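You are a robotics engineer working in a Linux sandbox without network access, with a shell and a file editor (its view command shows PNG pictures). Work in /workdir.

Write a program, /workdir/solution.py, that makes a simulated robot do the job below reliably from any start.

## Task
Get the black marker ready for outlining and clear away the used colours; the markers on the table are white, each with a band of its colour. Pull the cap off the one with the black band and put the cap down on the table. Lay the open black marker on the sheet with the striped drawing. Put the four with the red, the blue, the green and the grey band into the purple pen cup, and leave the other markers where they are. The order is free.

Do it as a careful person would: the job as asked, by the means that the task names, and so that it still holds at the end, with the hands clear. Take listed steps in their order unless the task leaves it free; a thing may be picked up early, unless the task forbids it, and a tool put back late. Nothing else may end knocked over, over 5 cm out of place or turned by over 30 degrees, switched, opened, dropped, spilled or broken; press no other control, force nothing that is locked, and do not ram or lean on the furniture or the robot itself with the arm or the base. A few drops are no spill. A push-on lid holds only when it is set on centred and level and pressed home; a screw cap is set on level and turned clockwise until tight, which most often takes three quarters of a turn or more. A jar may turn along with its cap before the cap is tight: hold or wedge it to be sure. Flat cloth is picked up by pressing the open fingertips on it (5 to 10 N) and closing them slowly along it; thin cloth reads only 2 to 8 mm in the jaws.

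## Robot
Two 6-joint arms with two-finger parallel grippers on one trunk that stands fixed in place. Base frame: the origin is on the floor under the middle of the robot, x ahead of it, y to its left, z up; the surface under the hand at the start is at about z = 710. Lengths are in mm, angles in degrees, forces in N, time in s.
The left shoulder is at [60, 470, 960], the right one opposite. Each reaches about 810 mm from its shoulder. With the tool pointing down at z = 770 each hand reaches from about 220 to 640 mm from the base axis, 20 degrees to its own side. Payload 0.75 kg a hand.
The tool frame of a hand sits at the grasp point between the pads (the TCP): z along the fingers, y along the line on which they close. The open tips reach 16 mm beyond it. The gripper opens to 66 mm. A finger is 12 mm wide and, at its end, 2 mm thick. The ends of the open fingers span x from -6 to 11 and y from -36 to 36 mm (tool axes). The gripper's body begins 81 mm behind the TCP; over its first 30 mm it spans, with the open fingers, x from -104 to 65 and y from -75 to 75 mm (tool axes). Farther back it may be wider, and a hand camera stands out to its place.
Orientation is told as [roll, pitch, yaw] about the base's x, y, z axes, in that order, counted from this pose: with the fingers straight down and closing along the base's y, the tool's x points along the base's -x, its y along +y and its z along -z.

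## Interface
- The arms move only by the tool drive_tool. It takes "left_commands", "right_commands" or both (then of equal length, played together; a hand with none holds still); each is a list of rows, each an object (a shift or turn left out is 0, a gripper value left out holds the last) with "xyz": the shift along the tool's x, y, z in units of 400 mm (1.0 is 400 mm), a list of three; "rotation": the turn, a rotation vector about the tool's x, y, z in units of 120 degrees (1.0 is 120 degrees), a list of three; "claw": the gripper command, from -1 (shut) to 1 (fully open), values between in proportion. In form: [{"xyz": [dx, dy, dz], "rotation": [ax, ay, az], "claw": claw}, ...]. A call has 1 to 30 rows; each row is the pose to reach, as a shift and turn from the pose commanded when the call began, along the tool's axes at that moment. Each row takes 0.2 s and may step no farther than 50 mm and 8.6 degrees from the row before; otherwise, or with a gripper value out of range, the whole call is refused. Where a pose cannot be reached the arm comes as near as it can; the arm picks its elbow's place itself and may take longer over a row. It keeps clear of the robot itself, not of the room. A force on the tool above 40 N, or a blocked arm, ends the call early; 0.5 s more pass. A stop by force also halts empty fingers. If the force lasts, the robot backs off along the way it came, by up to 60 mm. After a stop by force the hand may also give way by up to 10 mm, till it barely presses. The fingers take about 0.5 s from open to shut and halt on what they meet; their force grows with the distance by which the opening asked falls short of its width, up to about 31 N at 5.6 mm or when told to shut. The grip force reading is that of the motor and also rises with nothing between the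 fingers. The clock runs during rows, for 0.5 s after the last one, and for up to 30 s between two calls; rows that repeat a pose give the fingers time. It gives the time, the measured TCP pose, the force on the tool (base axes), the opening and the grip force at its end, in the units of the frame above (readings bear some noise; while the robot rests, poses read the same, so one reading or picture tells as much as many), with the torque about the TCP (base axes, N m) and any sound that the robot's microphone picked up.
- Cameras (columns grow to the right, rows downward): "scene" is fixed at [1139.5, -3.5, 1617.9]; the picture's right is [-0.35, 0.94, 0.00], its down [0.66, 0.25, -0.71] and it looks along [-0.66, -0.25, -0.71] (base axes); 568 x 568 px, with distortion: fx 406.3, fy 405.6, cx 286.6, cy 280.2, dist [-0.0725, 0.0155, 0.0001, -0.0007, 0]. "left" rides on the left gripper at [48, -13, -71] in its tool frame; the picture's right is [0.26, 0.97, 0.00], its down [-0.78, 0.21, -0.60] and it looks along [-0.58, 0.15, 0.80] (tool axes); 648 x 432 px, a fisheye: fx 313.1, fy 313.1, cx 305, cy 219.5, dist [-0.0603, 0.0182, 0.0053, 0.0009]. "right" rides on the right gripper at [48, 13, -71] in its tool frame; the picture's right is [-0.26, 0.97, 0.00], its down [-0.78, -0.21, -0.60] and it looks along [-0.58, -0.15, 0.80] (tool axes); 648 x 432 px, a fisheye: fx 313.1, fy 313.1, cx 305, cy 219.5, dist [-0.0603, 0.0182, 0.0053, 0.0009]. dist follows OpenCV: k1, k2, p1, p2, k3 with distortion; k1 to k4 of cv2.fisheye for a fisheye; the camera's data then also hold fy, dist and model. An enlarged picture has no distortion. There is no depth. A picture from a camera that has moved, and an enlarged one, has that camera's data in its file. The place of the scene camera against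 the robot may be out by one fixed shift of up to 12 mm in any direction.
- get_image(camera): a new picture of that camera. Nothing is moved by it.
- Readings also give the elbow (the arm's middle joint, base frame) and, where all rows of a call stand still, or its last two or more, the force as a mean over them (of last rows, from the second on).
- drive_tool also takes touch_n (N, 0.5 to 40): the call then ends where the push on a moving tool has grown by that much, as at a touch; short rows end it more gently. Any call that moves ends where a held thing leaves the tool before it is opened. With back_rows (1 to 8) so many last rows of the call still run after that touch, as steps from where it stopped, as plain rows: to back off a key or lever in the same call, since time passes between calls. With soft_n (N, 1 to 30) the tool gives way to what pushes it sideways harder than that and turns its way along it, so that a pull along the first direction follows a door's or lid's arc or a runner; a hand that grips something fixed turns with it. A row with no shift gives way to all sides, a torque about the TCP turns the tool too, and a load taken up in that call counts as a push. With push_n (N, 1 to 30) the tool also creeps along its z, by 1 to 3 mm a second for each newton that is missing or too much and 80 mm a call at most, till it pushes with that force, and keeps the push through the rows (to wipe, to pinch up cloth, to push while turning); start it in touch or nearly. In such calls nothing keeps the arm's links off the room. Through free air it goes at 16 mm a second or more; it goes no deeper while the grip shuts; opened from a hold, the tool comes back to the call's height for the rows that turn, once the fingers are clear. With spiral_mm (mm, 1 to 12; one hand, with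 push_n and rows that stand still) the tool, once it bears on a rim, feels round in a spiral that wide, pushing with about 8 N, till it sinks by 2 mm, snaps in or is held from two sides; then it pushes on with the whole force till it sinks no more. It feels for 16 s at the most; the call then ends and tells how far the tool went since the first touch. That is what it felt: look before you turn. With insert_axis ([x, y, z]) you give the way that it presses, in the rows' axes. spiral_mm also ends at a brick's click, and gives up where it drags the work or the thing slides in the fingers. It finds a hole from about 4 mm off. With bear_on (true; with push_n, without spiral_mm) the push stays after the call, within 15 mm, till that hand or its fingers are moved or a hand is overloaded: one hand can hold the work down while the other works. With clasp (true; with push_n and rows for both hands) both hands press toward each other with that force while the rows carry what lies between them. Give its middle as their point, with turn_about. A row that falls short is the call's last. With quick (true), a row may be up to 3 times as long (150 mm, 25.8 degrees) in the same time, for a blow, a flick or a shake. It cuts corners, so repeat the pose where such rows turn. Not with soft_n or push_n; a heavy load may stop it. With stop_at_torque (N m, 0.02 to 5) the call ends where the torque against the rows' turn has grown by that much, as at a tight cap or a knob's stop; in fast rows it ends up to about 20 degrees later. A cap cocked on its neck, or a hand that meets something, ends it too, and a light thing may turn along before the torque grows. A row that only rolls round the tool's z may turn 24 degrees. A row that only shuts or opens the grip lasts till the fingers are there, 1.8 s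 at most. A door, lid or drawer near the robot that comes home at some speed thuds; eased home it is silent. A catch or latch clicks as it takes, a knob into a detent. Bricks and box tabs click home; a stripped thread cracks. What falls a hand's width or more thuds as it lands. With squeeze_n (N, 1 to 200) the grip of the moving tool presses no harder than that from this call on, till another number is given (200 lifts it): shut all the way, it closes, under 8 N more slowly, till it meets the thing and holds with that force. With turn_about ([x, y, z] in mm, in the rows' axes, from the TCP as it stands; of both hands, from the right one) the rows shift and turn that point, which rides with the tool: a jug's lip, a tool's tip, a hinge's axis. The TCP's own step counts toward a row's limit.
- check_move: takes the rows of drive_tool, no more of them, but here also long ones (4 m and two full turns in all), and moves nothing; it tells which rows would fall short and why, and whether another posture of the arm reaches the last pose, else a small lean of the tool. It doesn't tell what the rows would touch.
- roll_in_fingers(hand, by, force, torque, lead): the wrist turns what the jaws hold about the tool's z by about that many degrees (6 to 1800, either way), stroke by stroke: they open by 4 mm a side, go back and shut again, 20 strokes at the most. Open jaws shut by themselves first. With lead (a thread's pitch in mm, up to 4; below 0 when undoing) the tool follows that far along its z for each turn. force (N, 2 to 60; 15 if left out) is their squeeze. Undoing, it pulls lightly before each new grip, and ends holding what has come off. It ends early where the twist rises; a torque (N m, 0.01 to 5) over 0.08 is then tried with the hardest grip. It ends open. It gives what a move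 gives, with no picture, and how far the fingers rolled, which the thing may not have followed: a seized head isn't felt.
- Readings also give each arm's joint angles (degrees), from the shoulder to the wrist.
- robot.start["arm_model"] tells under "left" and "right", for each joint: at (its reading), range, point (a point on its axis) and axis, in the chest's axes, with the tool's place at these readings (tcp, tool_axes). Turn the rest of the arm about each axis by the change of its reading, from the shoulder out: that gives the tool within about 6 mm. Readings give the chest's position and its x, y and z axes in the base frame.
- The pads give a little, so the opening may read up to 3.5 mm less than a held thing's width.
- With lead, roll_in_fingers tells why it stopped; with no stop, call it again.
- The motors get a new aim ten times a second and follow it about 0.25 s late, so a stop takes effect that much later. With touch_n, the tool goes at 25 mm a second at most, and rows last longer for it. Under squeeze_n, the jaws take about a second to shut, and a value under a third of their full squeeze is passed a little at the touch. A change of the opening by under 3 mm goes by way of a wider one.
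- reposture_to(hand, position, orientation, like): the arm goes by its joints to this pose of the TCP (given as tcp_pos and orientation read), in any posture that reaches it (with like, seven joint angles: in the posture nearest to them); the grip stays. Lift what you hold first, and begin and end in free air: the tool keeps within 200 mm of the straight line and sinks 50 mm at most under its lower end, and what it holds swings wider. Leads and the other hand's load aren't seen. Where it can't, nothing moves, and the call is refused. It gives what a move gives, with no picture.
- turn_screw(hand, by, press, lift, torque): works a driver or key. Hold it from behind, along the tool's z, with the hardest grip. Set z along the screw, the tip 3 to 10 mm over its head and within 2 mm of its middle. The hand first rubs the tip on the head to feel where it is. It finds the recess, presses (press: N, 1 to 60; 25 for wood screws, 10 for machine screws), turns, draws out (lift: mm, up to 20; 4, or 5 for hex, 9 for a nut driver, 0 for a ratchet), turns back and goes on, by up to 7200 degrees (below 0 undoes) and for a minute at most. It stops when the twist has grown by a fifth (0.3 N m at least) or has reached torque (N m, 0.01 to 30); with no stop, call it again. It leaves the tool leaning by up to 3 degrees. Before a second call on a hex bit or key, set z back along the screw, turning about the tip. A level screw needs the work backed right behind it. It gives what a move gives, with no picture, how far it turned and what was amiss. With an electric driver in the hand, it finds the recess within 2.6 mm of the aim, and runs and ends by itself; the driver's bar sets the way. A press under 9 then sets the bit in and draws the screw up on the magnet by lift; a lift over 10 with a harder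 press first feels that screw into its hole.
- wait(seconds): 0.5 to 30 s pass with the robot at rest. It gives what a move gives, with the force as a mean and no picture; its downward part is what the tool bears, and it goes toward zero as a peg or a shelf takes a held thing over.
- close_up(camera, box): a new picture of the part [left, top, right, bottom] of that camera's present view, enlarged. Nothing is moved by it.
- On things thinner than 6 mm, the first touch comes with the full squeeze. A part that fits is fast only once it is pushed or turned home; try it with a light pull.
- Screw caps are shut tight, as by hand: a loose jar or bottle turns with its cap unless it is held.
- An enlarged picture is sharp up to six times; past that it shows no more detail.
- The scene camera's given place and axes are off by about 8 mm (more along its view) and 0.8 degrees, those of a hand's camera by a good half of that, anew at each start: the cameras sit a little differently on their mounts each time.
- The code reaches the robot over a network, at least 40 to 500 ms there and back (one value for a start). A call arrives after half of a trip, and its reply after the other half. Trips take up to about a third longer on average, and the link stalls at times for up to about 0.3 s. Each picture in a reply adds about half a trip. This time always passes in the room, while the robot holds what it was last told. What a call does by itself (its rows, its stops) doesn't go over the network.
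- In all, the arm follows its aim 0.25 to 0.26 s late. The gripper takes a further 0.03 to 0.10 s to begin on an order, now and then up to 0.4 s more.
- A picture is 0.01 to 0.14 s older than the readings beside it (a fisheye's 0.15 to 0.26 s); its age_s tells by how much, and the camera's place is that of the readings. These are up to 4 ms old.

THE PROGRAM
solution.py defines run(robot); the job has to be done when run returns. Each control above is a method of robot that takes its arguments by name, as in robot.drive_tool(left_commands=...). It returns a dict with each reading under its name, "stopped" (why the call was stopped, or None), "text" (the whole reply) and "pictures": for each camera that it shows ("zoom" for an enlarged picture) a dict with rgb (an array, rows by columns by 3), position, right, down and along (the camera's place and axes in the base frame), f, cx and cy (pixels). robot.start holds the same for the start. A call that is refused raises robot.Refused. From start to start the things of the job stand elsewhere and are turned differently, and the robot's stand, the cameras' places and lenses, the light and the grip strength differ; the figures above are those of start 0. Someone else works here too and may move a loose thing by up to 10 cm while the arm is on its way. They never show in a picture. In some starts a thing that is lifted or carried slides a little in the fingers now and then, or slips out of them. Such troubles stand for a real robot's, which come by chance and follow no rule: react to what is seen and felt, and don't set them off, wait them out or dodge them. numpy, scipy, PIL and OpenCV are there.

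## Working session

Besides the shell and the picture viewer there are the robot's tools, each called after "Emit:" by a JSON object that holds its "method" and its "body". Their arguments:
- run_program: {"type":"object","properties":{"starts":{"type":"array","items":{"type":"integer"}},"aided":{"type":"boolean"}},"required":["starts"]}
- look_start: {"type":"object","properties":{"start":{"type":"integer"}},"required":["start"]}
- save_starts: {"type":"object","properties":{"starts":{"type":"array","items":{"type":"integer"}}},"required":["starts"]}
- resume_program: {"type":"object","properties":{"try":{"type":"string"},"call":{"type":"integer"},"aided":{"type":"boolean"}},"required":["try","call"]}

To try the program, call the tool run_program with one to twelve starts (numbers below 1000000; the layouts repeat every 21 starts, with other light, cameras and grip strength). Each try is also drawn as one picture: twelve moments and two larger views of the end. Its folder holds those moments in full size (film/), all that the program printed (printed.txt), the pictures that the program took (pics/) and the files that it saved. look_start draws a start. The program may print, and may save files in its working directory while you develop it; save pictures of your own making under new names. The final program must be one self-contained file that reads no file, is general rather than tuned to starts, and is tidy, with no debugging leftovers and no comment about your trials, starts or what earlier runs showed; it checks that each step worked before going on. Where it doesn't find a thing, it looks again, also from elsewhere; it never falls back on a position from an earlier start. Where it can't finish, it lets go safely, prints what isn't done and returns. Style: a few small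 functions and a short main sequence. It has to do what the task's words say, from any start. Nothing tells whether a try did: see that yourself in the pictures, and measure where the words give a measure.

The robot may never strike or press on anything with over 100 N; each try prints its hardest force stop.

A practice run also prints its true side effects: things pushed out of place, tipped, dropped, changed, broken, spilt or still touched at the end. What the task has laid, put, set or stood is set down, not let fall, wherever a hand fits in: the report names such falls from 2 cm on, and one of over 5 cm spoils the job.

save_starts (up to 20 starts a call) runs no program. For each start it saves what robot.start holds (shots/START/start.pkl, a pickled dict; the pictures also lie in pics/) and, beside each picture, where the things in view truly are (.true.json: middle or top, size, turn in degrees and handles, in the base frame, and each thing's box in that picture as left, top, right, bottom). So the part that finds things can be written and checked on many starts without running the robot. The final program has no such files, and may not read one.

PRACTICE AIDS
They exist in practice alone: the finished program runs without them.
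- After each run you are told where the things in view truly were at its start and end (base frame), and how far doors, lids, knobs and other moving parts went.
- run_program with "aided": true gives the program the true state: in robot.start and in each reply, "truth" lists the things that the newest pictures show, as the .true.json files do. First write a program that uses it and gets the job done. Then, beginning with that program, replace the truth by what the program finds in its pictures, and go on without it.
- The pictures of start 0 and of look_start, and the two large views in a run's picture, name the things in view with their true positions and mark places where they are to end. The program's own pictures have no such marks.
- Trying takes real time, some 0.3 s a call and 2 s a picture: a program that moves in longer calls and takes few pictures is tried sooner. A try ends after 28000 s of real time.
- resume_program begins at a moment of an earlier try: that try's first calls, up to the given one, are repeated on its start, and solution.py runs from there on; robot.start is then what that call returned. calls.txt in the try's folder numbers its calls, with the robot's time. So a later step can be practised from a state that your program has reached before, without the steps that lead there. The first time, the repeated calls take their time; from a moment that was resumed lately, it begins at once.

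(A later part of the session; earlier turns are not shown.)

Emit:
{"method": "run_program", "body": {"starts": [111,112,113,114,115,116,117,118,119,120,127,129]}}

```text
start 111: the program ran to its end; ended at 946 s after 650 calls; force stops 0; side effects: none; picture: runs/021_start111/film.png
truly, at the start (base frame, mm): black marker middle [517.0, -237.0, 716.0], turned -88.0 degrees; white table top [440.0, -355.0, 710.0], turned -90.0 degrees; striped drawing middle [352.0, -327.0, 711.0], its own corners [[240.0, -184.0, 710.0], [255.0, -479.0, 719.0], [463.0, -467.0, 726.0], [438.0, -181.0, 730.0]], 100% lying open; red marker middle [296.0, -61.0, 716.0], turned -177.0 degrees; pen cup middle [394.0, 103.0, 759.0], turned 179.0 degrees; grey marker middle [518.0, -34.0, 716.0], turned 79.0 degrees; cornflower blue marker middle [540.0, -130.0, 716.0], turned -26.0 degrees; emerald green marker middle [308.0, 184.0, 716.0], turned -44.0 degrees; mauve marker cap middle [413.0, -155.0, 716.0], turned 87.0 degrees; peach marker cap middle [436.0, -142.0, 716.0], turned 103.0 degrees; rose pink marker cap middle [453.0, -161.0, 716.0], turned 101.0 degrees; mauve marker middle [400.0, -101.0, 716.0], turned 86.0 degrees; rose pink marker middle [442.0, -107.0, 716.0], turned 103.0 degrees; peach marker middle [425.0, -89.0, 716.0], turned 101.0 degrees; cornflower blue marker cap middle [488.0, -112.0, 716.0], turned -16.0 degrees; black marker cap middle [522.0, -183.0, 716.0], turned -101.0 degrees
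truly, at the end (base frame, mm): black marker middle [356.0, -319.0, 716.0], turned -6.0 degrees; white table top [440.0, -355.0, 710.0], turned -90.0 degrees; striped drawing middle [352.0, -327.0, 711.0], its own corners [[240.0, -184.0, 710.0], [255.0, -479.0, 719.0], [463.0, -467.0, 726.0], [438.0, -181.0, 730.0]], 100% lying open; red marker middle [409.0, 104.0, 773.0], turned -172.0 degrees; pen cup middle [396.0, 104.0, 759.0], turned 179.0 degrees; grey marker middle [407.0, 93.0, 771.0], turned 59.0 degrees; cornflower blue marker middle [402.0, 122.0, 773.0], turned -165.0 degrees; emerald green marker middle [399.0, 111.0, 774.0], turned 157.0 degrees; emerald green marker cap middle [422.0, 114.0, 823.0], turned 157.0 degrees; cornflower blue marker cap middle [427.0, 124.0, 821.0], turned -165.0 degrees; red marker cap middle [434.0, 112.0, 821.0], turned -172.0 degrees; grey marker cap middle [434.0, 99.0, 818.0], turned 59.0 degrees
truly, parts that move: table drawer slides from 0 (shut) to 300 (open) mm: 0 at the start, 0 to 0 on the way, 0 at the end
The job is done.

start 112: the program ran to its end; ended at 1017 s after 698 calls; force stops 0; side effects: none; picture: runs/021_start112/film.png
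truly, at the start (base frame, mm): black marker middle [517.0, -137.0, 716.0], turned -88.0 degrees; white table top [440.0, -255.0, 710.0], turned -90.0 degrees; striped drawing middle [352.0, -226.0, 711.0], its own corners [[240.0, -83.0, 710.0], [255.0, -379.0, 719.0], [463.0, -367.0, 726.0], [438.0, -81.0, 730.0]], 100% lying open; red marker middle [296.0, 39.0, 716.0], turned -177.0 degrees; pen cup middle [400.0, 180.0, 759.0], turned -94.0 degrees; grey marker middle [518.0, 66.0, 716.0], turned 79.0 degrees; cornflower blue marker middle [540.0, -30.0, 716.0], turned -26.0 degrees; emerald green marker middle [308.0, 284.0, 716.0], turned -44.0 degrees; emerald green marker cap middle [306.0, 338.0, 716.0], turned -22.0 degrees; mauve marker cap middle [413.0, -54.0, 716.0], turned 87.0 degrees; peach marker cap middle [436.0, -42.0, 716.0], turned 103.0 degrees; rose pink marker cap middle [453.0, -61.0, 716.0], turned 101.0 degrees; red marker cap middle [348.0, 55.0, 716.0], turned -154.0 degrees; mauve marker middle [400.0, -1.0, 716.0], turned 86.0 degrees; rose pink marker middle [442.0, -7.0, 716.0], turned 103.0 degrees; peach marker middle [425.0, 11.0, 716.0], turned 101.0 degrees
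truly, at the end (base frame, mm): black marker middle [357.0, -223.0, 716.0], turned -168.0 degrees; white table top [440.0, -255.0, 710.0], turned -90.0 degrees; striped drawing middle [352.0, -226.0, 711.0], its own corners [[240.0, -83.0, 710.0], [255.0, -379.0, 719.0], [463.0, -367.0, 726.0], [438.0, -81.0, 730.0]], 100% lying open; red marker middle [415.0, 180.0, 775.0], turned -180.0 degrees; pen cup middle [410.0, 180.0, 759.0], turned -96.0 degrees; grey marker middle [419.0, 169.0, 771.0], turned 53.0 degrees; cornflower blue marker middle [428.0, 182.0, 775.0], turned -177.0 degrees; emerald green marker middle [399.0, 180.0, 784.0], turned -178.0 degrees; emerald green marker cap middle [414.0, 179.0, 836.0], turned -178.0 degrees; red marker cap middle [437.0, 180.0, 825.0], turned -180.0 degrees; black marker cap middle [304.0, 266.0, 716.0], turned -101.0 degrees; cornflower blue marker cap middle [450.0, 185.0, 825.0], turned -177.0 degrees; grey marker cap middle [448.0, 172.0, 817.0], turned 53.0 degrees
truly, parts that move: table drawer slides from 0 (shut) to 300 (open) mm: 0 at the start, 0 to 0 on the way, 0 at the end
The job is done.

start 113: the program ran to its end; ended at 1105 s after 702 calls; force stops 0; side effects: none; picture: runs/021_start113/film.png
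truly, at the start (base frame, mm): black marker middle [517.0, -187.0, 716.0], turned -88.0 degrees; white table top [440.0, -305.0, 710.0], turned -90.0 degrees; striped drawing middle [352.0, -277.0, 711.0], its own corners [[240.0, -134.0, 710.0], [255.0, -429.0, 719.0], [463.0, -417.0, 726.0], [438.0, -131.0, 730.0]], 100% lying open; red marker middle [296.0, -11.0, 716.0], turned -177.0 degrees; pen cup middle [433.0, 143.0, 759.0], turned -21.0 degrees; grey marker middle [518.0, 16.0, 716.0], turned 79.0 degrees; cornflower blue marker middle [540.0, -80.0, 716.0], turned -26.0 degrees; emerald green marker middle [308.0, 234.0, 716.0], turned -44.0 degrees; red marker cap middle [348.0, 5.0, 716.0], turned -154.0 degrees; peach marker middle [425.0, -39.0, 716.0], turned 101.0 degrees; mauve marker middle [400.0, -51.0, 716.0], turned 86.0 degrees; emerald green marker cap middle [306.0, 288.0, 716.0], turned -22.0 degrees; rose pink marker middle [442.0, -57.0, 716.0], turned 103.0 degrees; peach marker cap middle [436.0, -92.0, 716.0], turned 103.0 degrees; mauve marker cap middle [413.0, -105.0, 716.0], turned 87.0 degrees; cornflower blue marker cap middle [488.0, -62.0, 716.0], turned -16.0 degrees
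truly, at the end (base frame, mm): black marker middle [354.0, -277.0, 716.0], turned 4.0 degrees; white table top [440.0, -305.0, 710.0], turned -90.0 degrees; striped drawing middle [352.0, -277.0, 711.0], its own corners [[240.0, -134.0, 710.0], [255.0, -429.0, 719.0], [463.0, -417.0, 726.0], [438.0, -131.0, 730.0]], 100% lying open; red marker middle [448.0, 143.0, 773.0], turned -173.0 degrees; pen cup middle [434.0, 143.0, 759.0], turned -21.0 degrees; grey marker middle [444.0, 131.0, 771.0], turned 60.0 degrees; cornflower blue marker middle [448.0, 156.0, 775.0], turned -171.0 degrees; emerald green marker middle [434.0, 146.0, 773.0], turned 176.0 degrees; black marker cap middle [302.0, 192.0, 716.0], turned -80.0 degrees; emerald green marker cap middle [459.0, 145.0, 822.0], turned 176.0 degrees; cornflower blue marker cap middle [469.0, 159.0, 825.0], turned -171.0 degrees; red marker cap middle [473.0, 147.0, 821.0], turned -173.0 degrees; grey marker cap middle [471.0, 135.0, 818.0], turned 60.0 degrees
truly, parts that move: table drawer slides from 0 (shut) to 300 (open) mm: 0 at the start, 0 to 0 on the way, 0 at the end
The job is done.

start 114: the program ran to its end; ended at 1746 s after 980 calls; force stops 0; side effects: none; picture: runs/021_start114/film.png
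truly, at the start (base frame, mm): black marker middle [517.0, -187.0, 716.0], turned -88.0 degrees; white table top [440.0, -305.0, 710.0], turned -90.0 degrees; striped drawing middle [352.0, -276.0, 711.0], its own corners [[240.0, -133.0, 710.0], [255.0, -429.0, 719.0], [463.0, -417.0, 726.0], [438.0, -131.0, 730.0]], 100% lying open; red marker middle [296.0, -11.0, 716.0], turned -177.0 degrees; pen cup middle [398.0, 94.0, 759.0], turned 73.0 degrees; grey marker middle [518.0, 16.0, 716.0], turned 79.0 degrees; cornflower blue marker middle [540.0, -80.0, 716.0], turned -26.0 degrees; emerald green marker middle [308.0, 234.0, 716.0], turned -44.0 degrees; red marker cap middle [348.0, 5.0, 716.0], turned -154.0 degrees; peach marker middle [425.0, -39.0, 716.0], turned 101.0 degrees; mauve marker middle [400.0, -51.0, 716.0], turned 86.0 degrees; rose pink marker middle [442.0, -57.0, 716.0], turned 103.0 degrees; emerald green marker cap middle [306.0, 288.0, 716.0], turned -22.0 degrees; peach marker cap middle [436.0, -92.0, 716.0], turned 103.0 degrees; mauve marker cap middle [413.0, -104.0, 716.0], turned 87.0 degrees; cornflower blue marker cap middle [488.0, -62.0, 716.0], turned -16.0 degrees
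truly, at the end (base frame, mm): black marker middle [356.0, -273.0, 716.0], turned -8.0 degrees; white table top [440.0, -305.0, 710.0], turned -90.0 degrees; striped drawing middle [352.0, -276.0, 711.0], its own corners [[240.0, -133.0, 710.0], [255.0, -429.0, 719.0], [463.0, -417.0, 726.0], [438.0, -131.0, 730.0]], 100% lying open; red marker middle [407.0, 91.0, 778.0], turned -171.0 degrees; pen cup middle [399.0, 94.0, 759.0], turned 73.0 degrees; grey marker middle [401.0, 113.0, 772.0], turned -32.0 degrees; cornflower blue marker middle [417.0, 98.0, 774.0], turned -146.0 degrees; emerald green marker middle [394.0, 92.0, 777.0], turned 169.0 degrees; emerald green marker cap middle [409.0, 93.0, 829.0], turned 169.0 degrees; black marker cap middle [278.0, 164.0, 716.0], turned -84.0 degrees; grey marker cap middle [425.0, 123.0, 820.0], turned -32.0 degrees; cornflower blue marker cap middle [435.0, 110.0, 824.0], turned -146.0 degrees
truly, parts that move: table drawer slides from 0 (shut) to 300 (open) mm: 0 at the start, 0 to 0 on the way, 0 at the end
The job is done.

start 115: the program ran to its end; ended at 1004 s after 733 calls; force stops 0; side effects: none; picture: runs/021_start115/film.png
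truly, at the start (base frame, mm): black marker middle [517.0, -187.0, 716.0], turned -88.0 degrees; white table top [440.0, -305.0, 710.0], turned -90.0 degrees; striped drawing middle [352.0, -277.0, 711.0], its own corners [[240.0, -134.0, 710.0], [255.0, -429.0, 719.0], [463.0, -417.0, 726.0], [438.0, -131.0, 730.0]], 100% lying open; red marker middle [296.0, -11.0, 716.0], turned -177.0 degrees; pen cup middle [430.0, 98.0, 759.0], turned 120.0 degrees; grey marker middle [518.0, 16.0, 716.0], turned 79.0 degrees; cornflower blue marker middle [540.0, -80.0, 716.0], turned -26.0 degrees; emerald green marker middle [308.0, 234.0, 716.0], turned -44.0 degrees; red marker cap middle [348.0, 5.0, 716.0], turned -154.0 degrees; mauve marker middle [400.0, -51.0, 716.0], turned 86.0 degrees; mauve marker cap middle [413.0, -105.0, 716.0], turned 87.0 degrees; peach marker middle [425.0, -39.0, 716.0], turned 101.0 degrees; emerald green marker cap middle [306.0, 288.0, 716.0], turned -22.0 degrees; peach marker cap middle [436.0, -92.0, 716.0], turned 103.0 degrees; rose pink marker cap middle [453.0, -111.0, 716.0], turned 101.0 degrees; rose pink marker middle [442.0, -57.0, 716.0], turned 103.0 degrees
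truly, at the end (base frame, mm): black marker middle [360.0, -274.0, 716.0], turned -106.0 degrees; white table top [440.0, -305.0, 710.0], turned -90.0 degrees; striped drawing middle [352.0, -277.0, 711.0], its own corners [[240.0, -134.0, 710.0], [255.0, -429.0, 719.0], [463.0, -417.0, 726.0], [438.0, -131.0, 730.0]], 100% lying open; red marker middle [444.0, 105.0, 777.0], turned -174.0 degrees; pen cup middle [431.0, 98.0, 759.0], turned 120.0 degrees; grey marker middle [431.0, 117.0, 772.0], turned -20.0 degrees; cornflower blue marker middle [445.0, 90.0, 772.0], turned -147.0 degrees; emerald green marker middle [431.0, 96.0, 773.0], turned -174.0 degrees; black marker cap middle [298.0, 163.0, 716.0], turned -84.0 degrees; grey marker cap middle [455.0, 128.0, 820.0], turned -20.0 degrees; emerald green marker cap middle [454.0, 98.0, 822.0], turned -174.0 degrees; cornflower blue marker cap middle [467.0, 106.0, 819.0], turned -147.0 degrees
truly, parts that move: table drawer slides from 0 (shut) to 300 (open) mm: 0 at the start, 0 to 0 on the way, 0 at the end
The job is done.

start 116: the program ran to its end; ended at 994 s after 676 calls; force stops 0; side effects: none; picture: runs/021_start116/film.png
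truly, at the start (base frame, mm): black marker middle [517.0, -187.0, 716.0], turned -88.0 degrees; white table top [440.0, -305.0, 710.0], turned -90.0 degrees; striped drawing middle [352.0, -277.0, 711.0], its own corners [[240.0, -134.0, 710.0], [255.0, -429.0, 719.0], [463.0, -417.0, 726.0], [438.0, -131.0, 730.0]], 100% lying open; red marker middle [296.0, -11.0, 716.0], turned -177.0 degrees; pen cup middle [406.0, 127.0, 759.0], turned -119.0 degrees; grey marker middle [518.0, 16.0, 716.0], turned 79.0 degrees; cornflower blue marker middle [540.0, -80.0, 716.0], turned -26.0 degrees; emerald green marker middle [308.0, 234.0, 716.0], turned -44.0 degrees; red marker cap middle [348.0, 5.0, 716.0], turned -154.0 degrees; mauve marker middle [400.0, -51.0, 716.0], turned 86.0 degrees; peach marker middle [425.0, -39.0, 716.0], turned 101.0 degrees; rose pink marker middle [442.0, -57.0, 716.0], turned 103.0 degrees; emerald green marker cap middle [306.0, 288.0, 716.0], turned -22.0 degrees; peach marker cap middle [436.0, -92.0, 716.0], turned 103.0 degrees; mauve marker cap middle [413.0, -105.0, 716.0], turned 87.0 degrees; cornflower blue marker cap middle [488.0, -62.0, 716.0], turned -16.0 degrees
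truly, at the end (base frame, mm): black marker middle [358.0, -274.0, 716.0], turned -173.0 degrees; white table top [440.0, -305.0, 710.0], turned -90.0 degrees; striped drawing middle [352.0, -277.0, 711.0], its own corners [[240.0, -134.0, 710.0], [255.0, -429.0, 719.0], [463.0, -417.0, 726.0], [438.0, -131.0, 730.0]], 100% lying open; red marker middle [412.0, 120.0, 773.0], turned -146.0 degrees; pen cup middle [408.0, 126.0, 759.0], turned -117.0 degrees; grey marker middle [423.0, 114.0, 772.0], turned 73.0 degrees; cornflower blue marker middle [421.0, 132.0, 773.0], turned -144.0 degrees; emerald green marker middle [407.0, 138.0, 774.0], turned 154.0 degrees; emerald green marker cap middle [429.0, 142.0, 824.0], turned 154.0 degrees; black marker cap middle [301.0, 217.0, 716.0], turned -100.0 degrees; cornflower blue marker cap middle [441.0, 146.0, 821.0], turned -144.0 degrees; red marker cap middle [436.0, 131.0, 821.0], turned -146.0 degrees; grey marker cap middle [447.0, 125.0, 820.0], turned 73.0 degrees
truly, parts that move: table drawer slides from 0 (shut) to 300 (open) mm: 0 at the start, 0 to 0 on the way, 0 at the end
The job is done.

start 117: the program ran to its end; ended at 1723 s after 1104 calls; force stops 0; side effects: none; picture: runs/021_start117/film.png
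truly, at the start (base frame, mm): black marker middle [517.0, -187.0, 716.0], turned -88.0 degrees; white table top [440.0, -305.0, 710.0], turned -90.0 degrees; striped drawing middle [352.0, -277.0, 711.0], its own corners [[240.0, -134.0, 710.0], [255.0, -429.0, 719.0], [463.0, -417.0, 726.0], [438.0, -131.0, 730.0]], 100% lying open; red marker middle [296.0, -11.0, 716.0], turned -177.0 degrees; pen cup middle [448.0, 149.0, 759.0], turned -70.0 degrees; grey marker middle [518.0, 16.0, 716.0], turned 79.0 degrees; cornflower blue marker middle [540.0, -80.0, 716.0], turned -26.0 degrees; emerald green marker middle [308.0, 234.0, 716.0], turned -44.0 degrees; red marker cap middle [348.0, 5.0, 716.0], turned -154.0 degrees; peach marker middle [425.0, -39.0, 716.0], turned 101.0 degrees; mauve marker middle [400.0, -51.0, 716.0], turned 86.0 degrees; emerald green marker cap middle [306.0, 288.0, 716.0], turned -22.0 degrees; rose pink marker middle [442.0, -57.0, 716.0], turned 103.0 degrees; peach marker cap middle [436.0, -92.0, 716.0], turned 103.0 degrees; cornflower blue marker cap middle [488.0, -62.0, 716.0], turned -16.0 degrees; mauve marker cap middle [413.0, -105.0, 716.0], turned 87.0 degrees
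truly, at the end (base frame, mm): black marker middle [357.0, -278.0, 716.0], turned -173.0 degrees; white table top [440.0, -305.0, 710.0], turned -90.0 degrees; striped drawing middle [352.0, -277.0, 711.0], its own corners [[240.0, -134.0, 710.0], [255.0, -429.0, 719.0], [463.0, -417.0, 726.0], [438.0, -131.0, 730.0]], 100% lying open; red marker middle [455.0, 137.0, 771.0], turned -175.0 degrees; pen cup middle [448.0, 149.0, 759.0], turned -70.0 degrees; grey marker middle [461.0, 153.0, 771.0], turned 36.0 degrees; cornflower blue marker middle [447.0, 164.0, 773.0], turned 159.0 degrees; emerald green marker middle [447.0, 146.0, 774.0], turned -174.0 degrees; cornflower blue marker cap middle [445.0, 189.0, 821.0], turned 159.0 degrees; black marker cap middle [308.0, 164.0, 716.0], turned -85.0 degrees; grey marker cap middle [469.0, 180.0, 817.0], turned 36.0 degrees; emerald green marker cap middle [470.0, 142.0, 823.0], turned -174.0 degrees; red marker cap middle [483.0, 137.0, 818.0], turned -175.0 degrees
truly, parts that move: table drawer slides from 0 (shut) to 300 (open) mm: 0 at the start, 0 to 0 on the way, 0 at the end
the marker slipped out of the left hand
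the right fingers did not come down on the table
the right fingers did not come down on the table
the right fingers did not come down on the table
the right fingers did not come down on the table
The job is done.

start 118: the program ran to its end; ended at 940 s after 674 calls; force stops 0; side effects: none; picture: runs/021_start118/film.png
truly, at the start (base frame, mm): black marker middle [517.0, -187.0, 716.0], turned -88.0 degrees; white table top [440.0, -305.0, 710.0], turned -90.0 degrees; striped drawing middle [352.0, -276.0, 711.0], its own corners [[240.0, -133.0, 710.0], [255.0, -429.0, 719.0], [463.0, -417.0, 726.0], [438.0, -131.0, 730.0]], 100% lying open; red marker middle [296.0, -11.0, 716.0], turned -177.0 degrees; pen cup middle [407.0, 116.0, 759.0], turned 178.0 degrees; grey marker middle [518.0, 16.0, 716.0], turned 79.0 degrees; cornflower blue marker middle [540.0, -80.0, 716.0], turned -26.0 degrees; emerald green marker middle [308.0, 234.0, 716.0], turned -44.0 degrees; mauve marker cap middle [413.0, -104.0, 716.0], turned 87.0 degrees; peach marker cap middle [436.0, -92.0, 716.0], turned 103.0 degrees; mauve marker middle [400.0, -51.0, 716.0], turned 86.0 degrees; rose pink marker cap middle [453.0, -111.0, 716.0], turned 101.0 degrees; rose pink marker middle [442.0, -57.0, 716.0], turned 103.0 degrees; peach marker middle [425.0, -39.0, 716.0], turned 101.0 degrees; red marker cap middle [348.0, 5.0, 716.0], turned -154.0 degrees; cornflower blue marker cap middle [488.0, -62.0, 716.0], turned -16.0 degrees
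truly, at the end (base frame, mm): black marker middle [355.0, -272.0, 716.0], turned 5.0 degrees; white table top [440.0, -305.0, 710.0], turned -90.0 degrees; striped drawing middle [352.0, -276.0, 711.0], its own corners [[240.0, -133.0, 710.0], [255.0, -429.0, 719.0], [463.0, -417.0, 726.0], [438.0, -131.0, 730.0]], 100% lying open; red marker middle [411.0, 112.0, 773.0], turned -152.0 degrees; pen cup middle [407.0, 116.0, 759.0], turned 178.0 degrees; grey marker middle [423.0, 104.0, 772.0], turned 51.0 degrees; cornflower blue marker middle [413.0, 132.0, 772.0], turned -168.0 degrees; emerald green marker middle [403.0, 123.0, 775.0], turned 173.0 degrees; emerald green marker cap middle [424.0, 128.0, 825.0], turned 173.0 degrees; black marker cap middle [326.0, 220.0, 716.0], turned -102.0 degrees; red marker cap middle [434.0, 122.0, 821.0], turned -152.0 degrees; cornflower blue marker cap middle [440.0, 134.0, 819.0], turned -168.0 degrees; grey marker cap middle [447.0, 116.0, 820.0], turned 51.0 degrees
truly, parts that move: table drawer slides from 0 (shut) to 300 (open) mm: 0 at the start, 0 to 0 on the way, 0 at the end
The job is done.

start 119: the program ran to its end; ended at 1092 s after 706 calls; force stops 0; side effects: none; picture: runs/021_start119/film.png
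truly, at the start (base frame, mm): black marker middle [517.0, -237.0, 716.0], turned -88.0 degrees; white table top [440.0, -355.0, 710.0], turned -90.0 degrees; striped drawing middle [352.0, -326.0, 711.0], its own corners [[240.0, -183.0, 710.0], [255.0, -479.0, 719.0], [463.0, -467.0, 726.0], [438.0, -181.0, 730.0]], 100% lying open; red marker middle [296.0, -61.0, 716.0], turned -177.0 degrees; pen cup middle [388.0, 80.0, 759.0], turned 120.0 degrees; grey marker middle [518.0, -34.0, 716.0], turned 79.0 degrees; cornflower blue marker middle [540.0, -130.0, 716.0], turned -26.0 degrees; emerald green marker middle [308.0, 184.0, 716.0], turned -44.0 degrees; red marker cap middle [348.0, -45.0, 716.0], turned -154.0 degrees; mauve marker middle [400.0, -101.0, 716.0], turned 86.0 degrees; peach marker middle [425.0, -89.0, 716.0], turned 101.0 degrees; emerald green marker cap middle [306.0, 238.0, 716.0], turned -22.0 degrees; rose pink marker middle [442.0, -107.0, 716.0], turned 103.0 degrees; mauve marker cap middle [413.0, -154.0, 716.0], turned 87.0 degrees; peach marker cap middle [436.0, -142.0, 716.0], turned 103.0 degrees; cornflower blue marker cap middle [488.0, -112.0, 716.0], turned -16.0 degrees
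truly, at the end (base frame, mm): black marker middle [357.0, -318.0, 716.0], turned -169.0 degrees; white table top [440.0, -355.0, 710.0], turned -90.0 degrees; striped drawing middle [352.0, -326.0, 711.0], its own corners [[240.0, -183.0, 710.0], [255.0, -479.0, 719.0], [463.0, -467.0, 726.0], [438.0, -181.0, 730.0]], 100% lying open; red marker middle [404.0, 79.0, 776.0], turned -164.0 degrees; pen cup middle [392.0, 80.0, 759.0], turned 122.0 degrees; grey marker middle [404.0, 65.0, 772.0], turned -47.0 degrees; cornflower blue marker middle [414.0, 88.0, 777.0], turned -157.0 degrees; emerald green marker middle [391.0, 77.0, 776.0], turned -174.0 degrees; emerald green marker cap middle [409.0, 77.0, 827.0], turned -174.0 degrees; black marker cap middle [299.0, 163.0, 716.0], turned -101.0 degrees; cornflower blue marker cap middle [428.0, 95.0, 829.0], turned -157.0 degrees; red marker cap middle [421.0, 83.0, 827.0], turned -164.0 degrees; grey marker cap middle [429.0, 71.0, 820.0], turned -47.0 degrees
truly, parts that move: table drawer slides from 0 (shut) to 300 (open) mm: 0 at the start, 0 to 0 on the way, 0 at the end
the marker slipped out of the right hand
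The job is done.

start 120: the program ran to its end; ended at 962 s after 670 calls; force stops 0; side effects: none; picture: runs/021_start120/film.png
truly, at the start (base frame, mm): black marker middle [517.0, -187.0, 716.0], turned -88.0 degrees; white table top [440.0, -305.0, 710.0], turned -90.0 degrees; striped drawing middle [352.0, -276.0, 711.0], its own corners [[240.0, -133.0, 710.0], [255.0, -429.0, 719.0], [463.0, -417.0, 726.0], [438.0, -131.0, 730.0]], 100% lying open; red marker middle [296.0, -11.0, 716.0], turned -177.0 degrees; pen cup middle [445.0, 173.0, 759.0], turned 136.0 degrees; grey marker middle [518.0, 16.0, 716.0], turned 79.0 degrees; cornflower blue marker middle [540.0, -80.0, 716.0], turned -26.0 degrees; emerald green marker middle [308.0, 234.0, 716.0], turned -44.0 degrees; red marker cap middle [348.0, 5.0, 716.0], turned -154.0 degrees; emerald green marker cap middle [306.0, 288.0, 716.0], turned -22.0 degrees; peach marker middle [425.0, -39.0, 716.0], turned 101.0 degrees; mauve marker middle [400.0, -51.0, 716.0], turned 86.0 degrees; rose pink marker middle [442.0, -57.0, 716.0], turned 103.0 degrees; peach marker cap middle [436.0, -92.0, 716.0], turned 103.0 degrees; cornflower blue marker cap middle [488.0, -62.0, 716.0], turned -16.0 degrees; mauve marker cap middle [413.0, -104.0, 716.0], turned 87.0 degrees
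truly, at the end (base frame, mm): black marker middle [361.0, -267.0, 716.0], turned 5.0 degrees; white table top [440.0, -305.0, 710.0], turned -90.0 degrees; striped drawing middle [352.0, -276.0, 711.0], its own corners [[240.0, -133.0, 710.0], [255.0, -429.0, 719.0], [463.0, -417.0, 726.0], [438.0, -131.0, 730.0]], 100% lying open; red marker middle [456.0, 159.0, 775.0], turned -163.0 degrees; pen cup middle [444.0, 173.0, 759.0], turned 136.0 degrees; grey marker middle [425.0, 182.0, 773.0], turned 62.0 degrees; cornflower blue marker middle [456.0, 179.0, 771.0], turned 157.0 degrees; emerald green marker middle [448.0, 170.0, 775.0], turned -179.0 degrees; grey marker cap middle [423.0, 207.0, 821.0], turned 62.0 degrees; emerald green marker cap middle [469.0, 163.0, 825.0], turned -179.0 degrees; red marker cap middle [477.0, 153.0, 825.0], turned -163.0 degrees; cornflower blue marker cap middle [481.0, 165.0, 817.0], turned 157.0 degrees; black marker cap middle [304.0, 65.0, 716.0], turned -80.0 degrees
truly, parts that move: table drawer slides from 0 (shut) to 300 (open) mm: 0 at the start, 0 to 0 on the way, 0 at the end
The job is done.

start 127: the program ran to its end; ended at 982 s after 668 calls; force stops 0; side effects: none; picture: runs/021_start127/film.png
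truly, at the start (base frame, mm): black marker middle [517.0, -187.0, 716.0], turned -88.0 degrees; white table top [440.0, -305.0, 710.0], turned -90.0 degrees; striped drawing middle [352.0, -277.0, 711.0], its own corners [[240.0, -134.0, 710.0], [255.0, -429.0, 719.0], [463.0, -417.0, 726.0], [438.0, -131.0, 730.0]], 100% lying open; red marker middle [296.0, -11.0, 716.0], turned -177.0 degrees; pen cup middle [402.0, 154.0, 759.0], turned -166.0 degrees; grey marker middle [518.0, 16.0, 716.0], turned 79.0 degrees; cornflower blue marker middle [540.0, -80.0, 716.0], turned -26.0 degrees; emerald green marker middle [308.0, 234.0, 716.0], turned -44.0 degrees; mauve marker cap middle [413.0, -105.0, 716.0], turned 87.0 degrees; peach marker cap middle [436.0, -92.0, 716.0], turned 103.0 degrees; mauve marker middle [400.0, -51.0, 716.0], turned 86.0 degrees; rose pink marker cap middle [453.0, -111.0, 716.0], turned 101.0 degrees; emerald green marker cap middle [306.0, 288.0, 716.0], turned -22.0 degrees; rose pink marker middle [442.0, -57.0, 716.0], turned 103.0 degrees; peach marker middle [425.0, -39.0, 716.0], turned 101.0 degrees; red marker cap middle [348.0, 5.0, 716.0], turned -154.0 degrees
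truly, at the end (base frame, mm): black marker middle [359.0, -277.0, 716.0], turned -175.0 degrees; white table top [440.0, -305.0, 710.0], turned -90.0 degrees; striped drawing middle [352.0, -277.0, 711.0], its own corners [[240.0, -134.0, 710.0], [255.0, -429.0, 719.0], [463.0, -417.0, 726.0], [438.0, -131.0, 730.0]], 100% lying open; red marker middle [404.0, 136.0, 773.0], turned -179.0 degrees; pen cup middle [404.0, 154.0, 759.0], turned -167.0 degrees; grey marker middle [413.0, 158.0, 770.0], turned 10.0 degrees; cornflower blue marker middle [422.0, 150.0, 773.0], turned -133.0 degrees; emerald green marker middle [402.0, 155.0, 774.0], turned -175.0 degrees; black marker cap middle [276.0, 194.0, 716.0], turned -77.0 degrees; emerald green marker cap middle [424.0, 152.0, 824.0], turned -175.0 degrees; grey marker cap middle [430.0, 181.0, 816.0], turned 10.0 degrees; cornflower blue marker cap middle [437.0, 171.0, 821.0], turned -133.0 degrees; red marker cap middle [429.0, 127.0, 821.0], turned -179.0 degrees
truly, parts that move: table drawer slides from 0 (shut) to 300 (open) mm: 0 at the start, 0 to 0 on the way, 0 at the end
The job is done.

start 129: the program ran to its end; ended at 905 s after 704 calls; force stops 0; side effects: none; picture: runs/021_start129/film.png
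truly, at the start (base frame, mm): black marker middle [517.0, -137.0, 716.0], turned -88.0 degrees; white table top [440.0, -255.0, 710.0], turned -90.0 degrees; striped drawing middle [352.0, -226.0, 711.0], its own corners [[240.0, -83.0, 710.0], [255.0, -379.0, 719.0], [463.0, -367.0, 726.0], [438.0, -81.0, 730.0]], 100% lying open; red marker middle [296.0, 39.0, 716.0], turned -177.0 degrees; pen cup middle [411.0, 197.0, 759.0], turned 140.0 degrees; grey marker middle [518.0, 66.0, 716.0], turned 79.0 degrees; cornflower blue marker middle [540.0, -30.0, 716.0], turned -26.0 degrees; emerald green marker middle [308.0, 284.0, 716.0], turned -44.0 degrees; mauve marker cap middle [413.0, -54.0, 716.0], turned 87.0 degrees; peach marker cap middle [436.0, -42.0, 716.0], turned 103.0 degrees; mauve marker middle [400.0, -1.0, 716.0], turned 86.0 degrees; rose pink marker cap middle [453.0, -61.0, 716.0], turned 101.0 degrees; rose pink marker middle [442.0, -7.0, 716.0], turned 103.0 degrees; peach marker middle [425.0, 11.0, 716.0], turned 101.0 degrees; red marker cap middle [348.0, 55.0, 716.0], turned -154.0 degrees; cornflower blue marker cap middle [488.0, -12.0, 716.0], turned -16.0 degrees
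truly, at the end (base frame, mm): black marker middle [356.0, -216.0, 716.0], turned -4.0 degrees; white table top [440.0, -255.0, 710.0], turned -90.0 degrees; striped drawing middle [352.0, -226.0, 711.0], its own corners [[240.0, -83.0, 710.0], [255.0, -379.0, 719.0], [463.0, -367.0, 726.0], [438.0, -81.0, 730.0]], 100% lying open; red marker middle [424.0, 199.0, 775.0], turned -168.0 degrees; pen cup middle [416.0, 198.0, 759.0], turned 138.0 degrees; grey marker middle [435.0, 210.0, 781.0], turned -110.0 degrees; cornflower blue marker middle [437.0, 195.0, 776.0], turned -177.0 degrees; emerald green marker middle [411.0, 202.0, 776.0], turned 175.0 degrees; emerald green marker cap middle [430.0, 201.0, 827.0], turned 175.0 degrees; red marker cap middle [443.0, 203.0, 826.0], turned -168.0 degrees; black marker cap middle [269.0, 139.0, 716.0], turned -78.0 degrees; cornflower blue marker cap middle [455.0, 197.0, 827.0], turned -177.0 degrees
truly, parts that move: table drawer slides from 0 (shut) to 300 (open) mm: 0 at the start, 0 to 0 on the way, 0 at the end
The job is done.
```

```bash
cd /workdir; ls; cmp solution.py solution_021.py && echo same; wc -l solution.py; ls runs | tail -30; ls runs/021_start111 runs/021_start117
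```

```text
build.sh
clean.py
dev
mont.py
notes.sh
pics
runs
shots
solution.py
solution_020.py
solution_021.py
src
src_bak_020
src_bak_1600
src_bak_2100
start0
same
1139 solution.py
017_start45
018_start45
019_start19
019_start2
019_start31
019_start45
019_start58
020_start100
020_start101
020_start102
020_start103
020_start104
020_start105
020_start106
020_start107
020_start108
020_start109
020_start110
021_start111
021_start112
021_start113
021_start114
021_start115
021_start116
021_start117
021_start118
021_start119
021_start120
021_start127
021_start129
runs/021_start111:
calls.txt
film
film.png
pics
printed.txt
solution.py

runs/021_start117:
calls.txt
film
film.png
pics
printed.txt
solution.py
```

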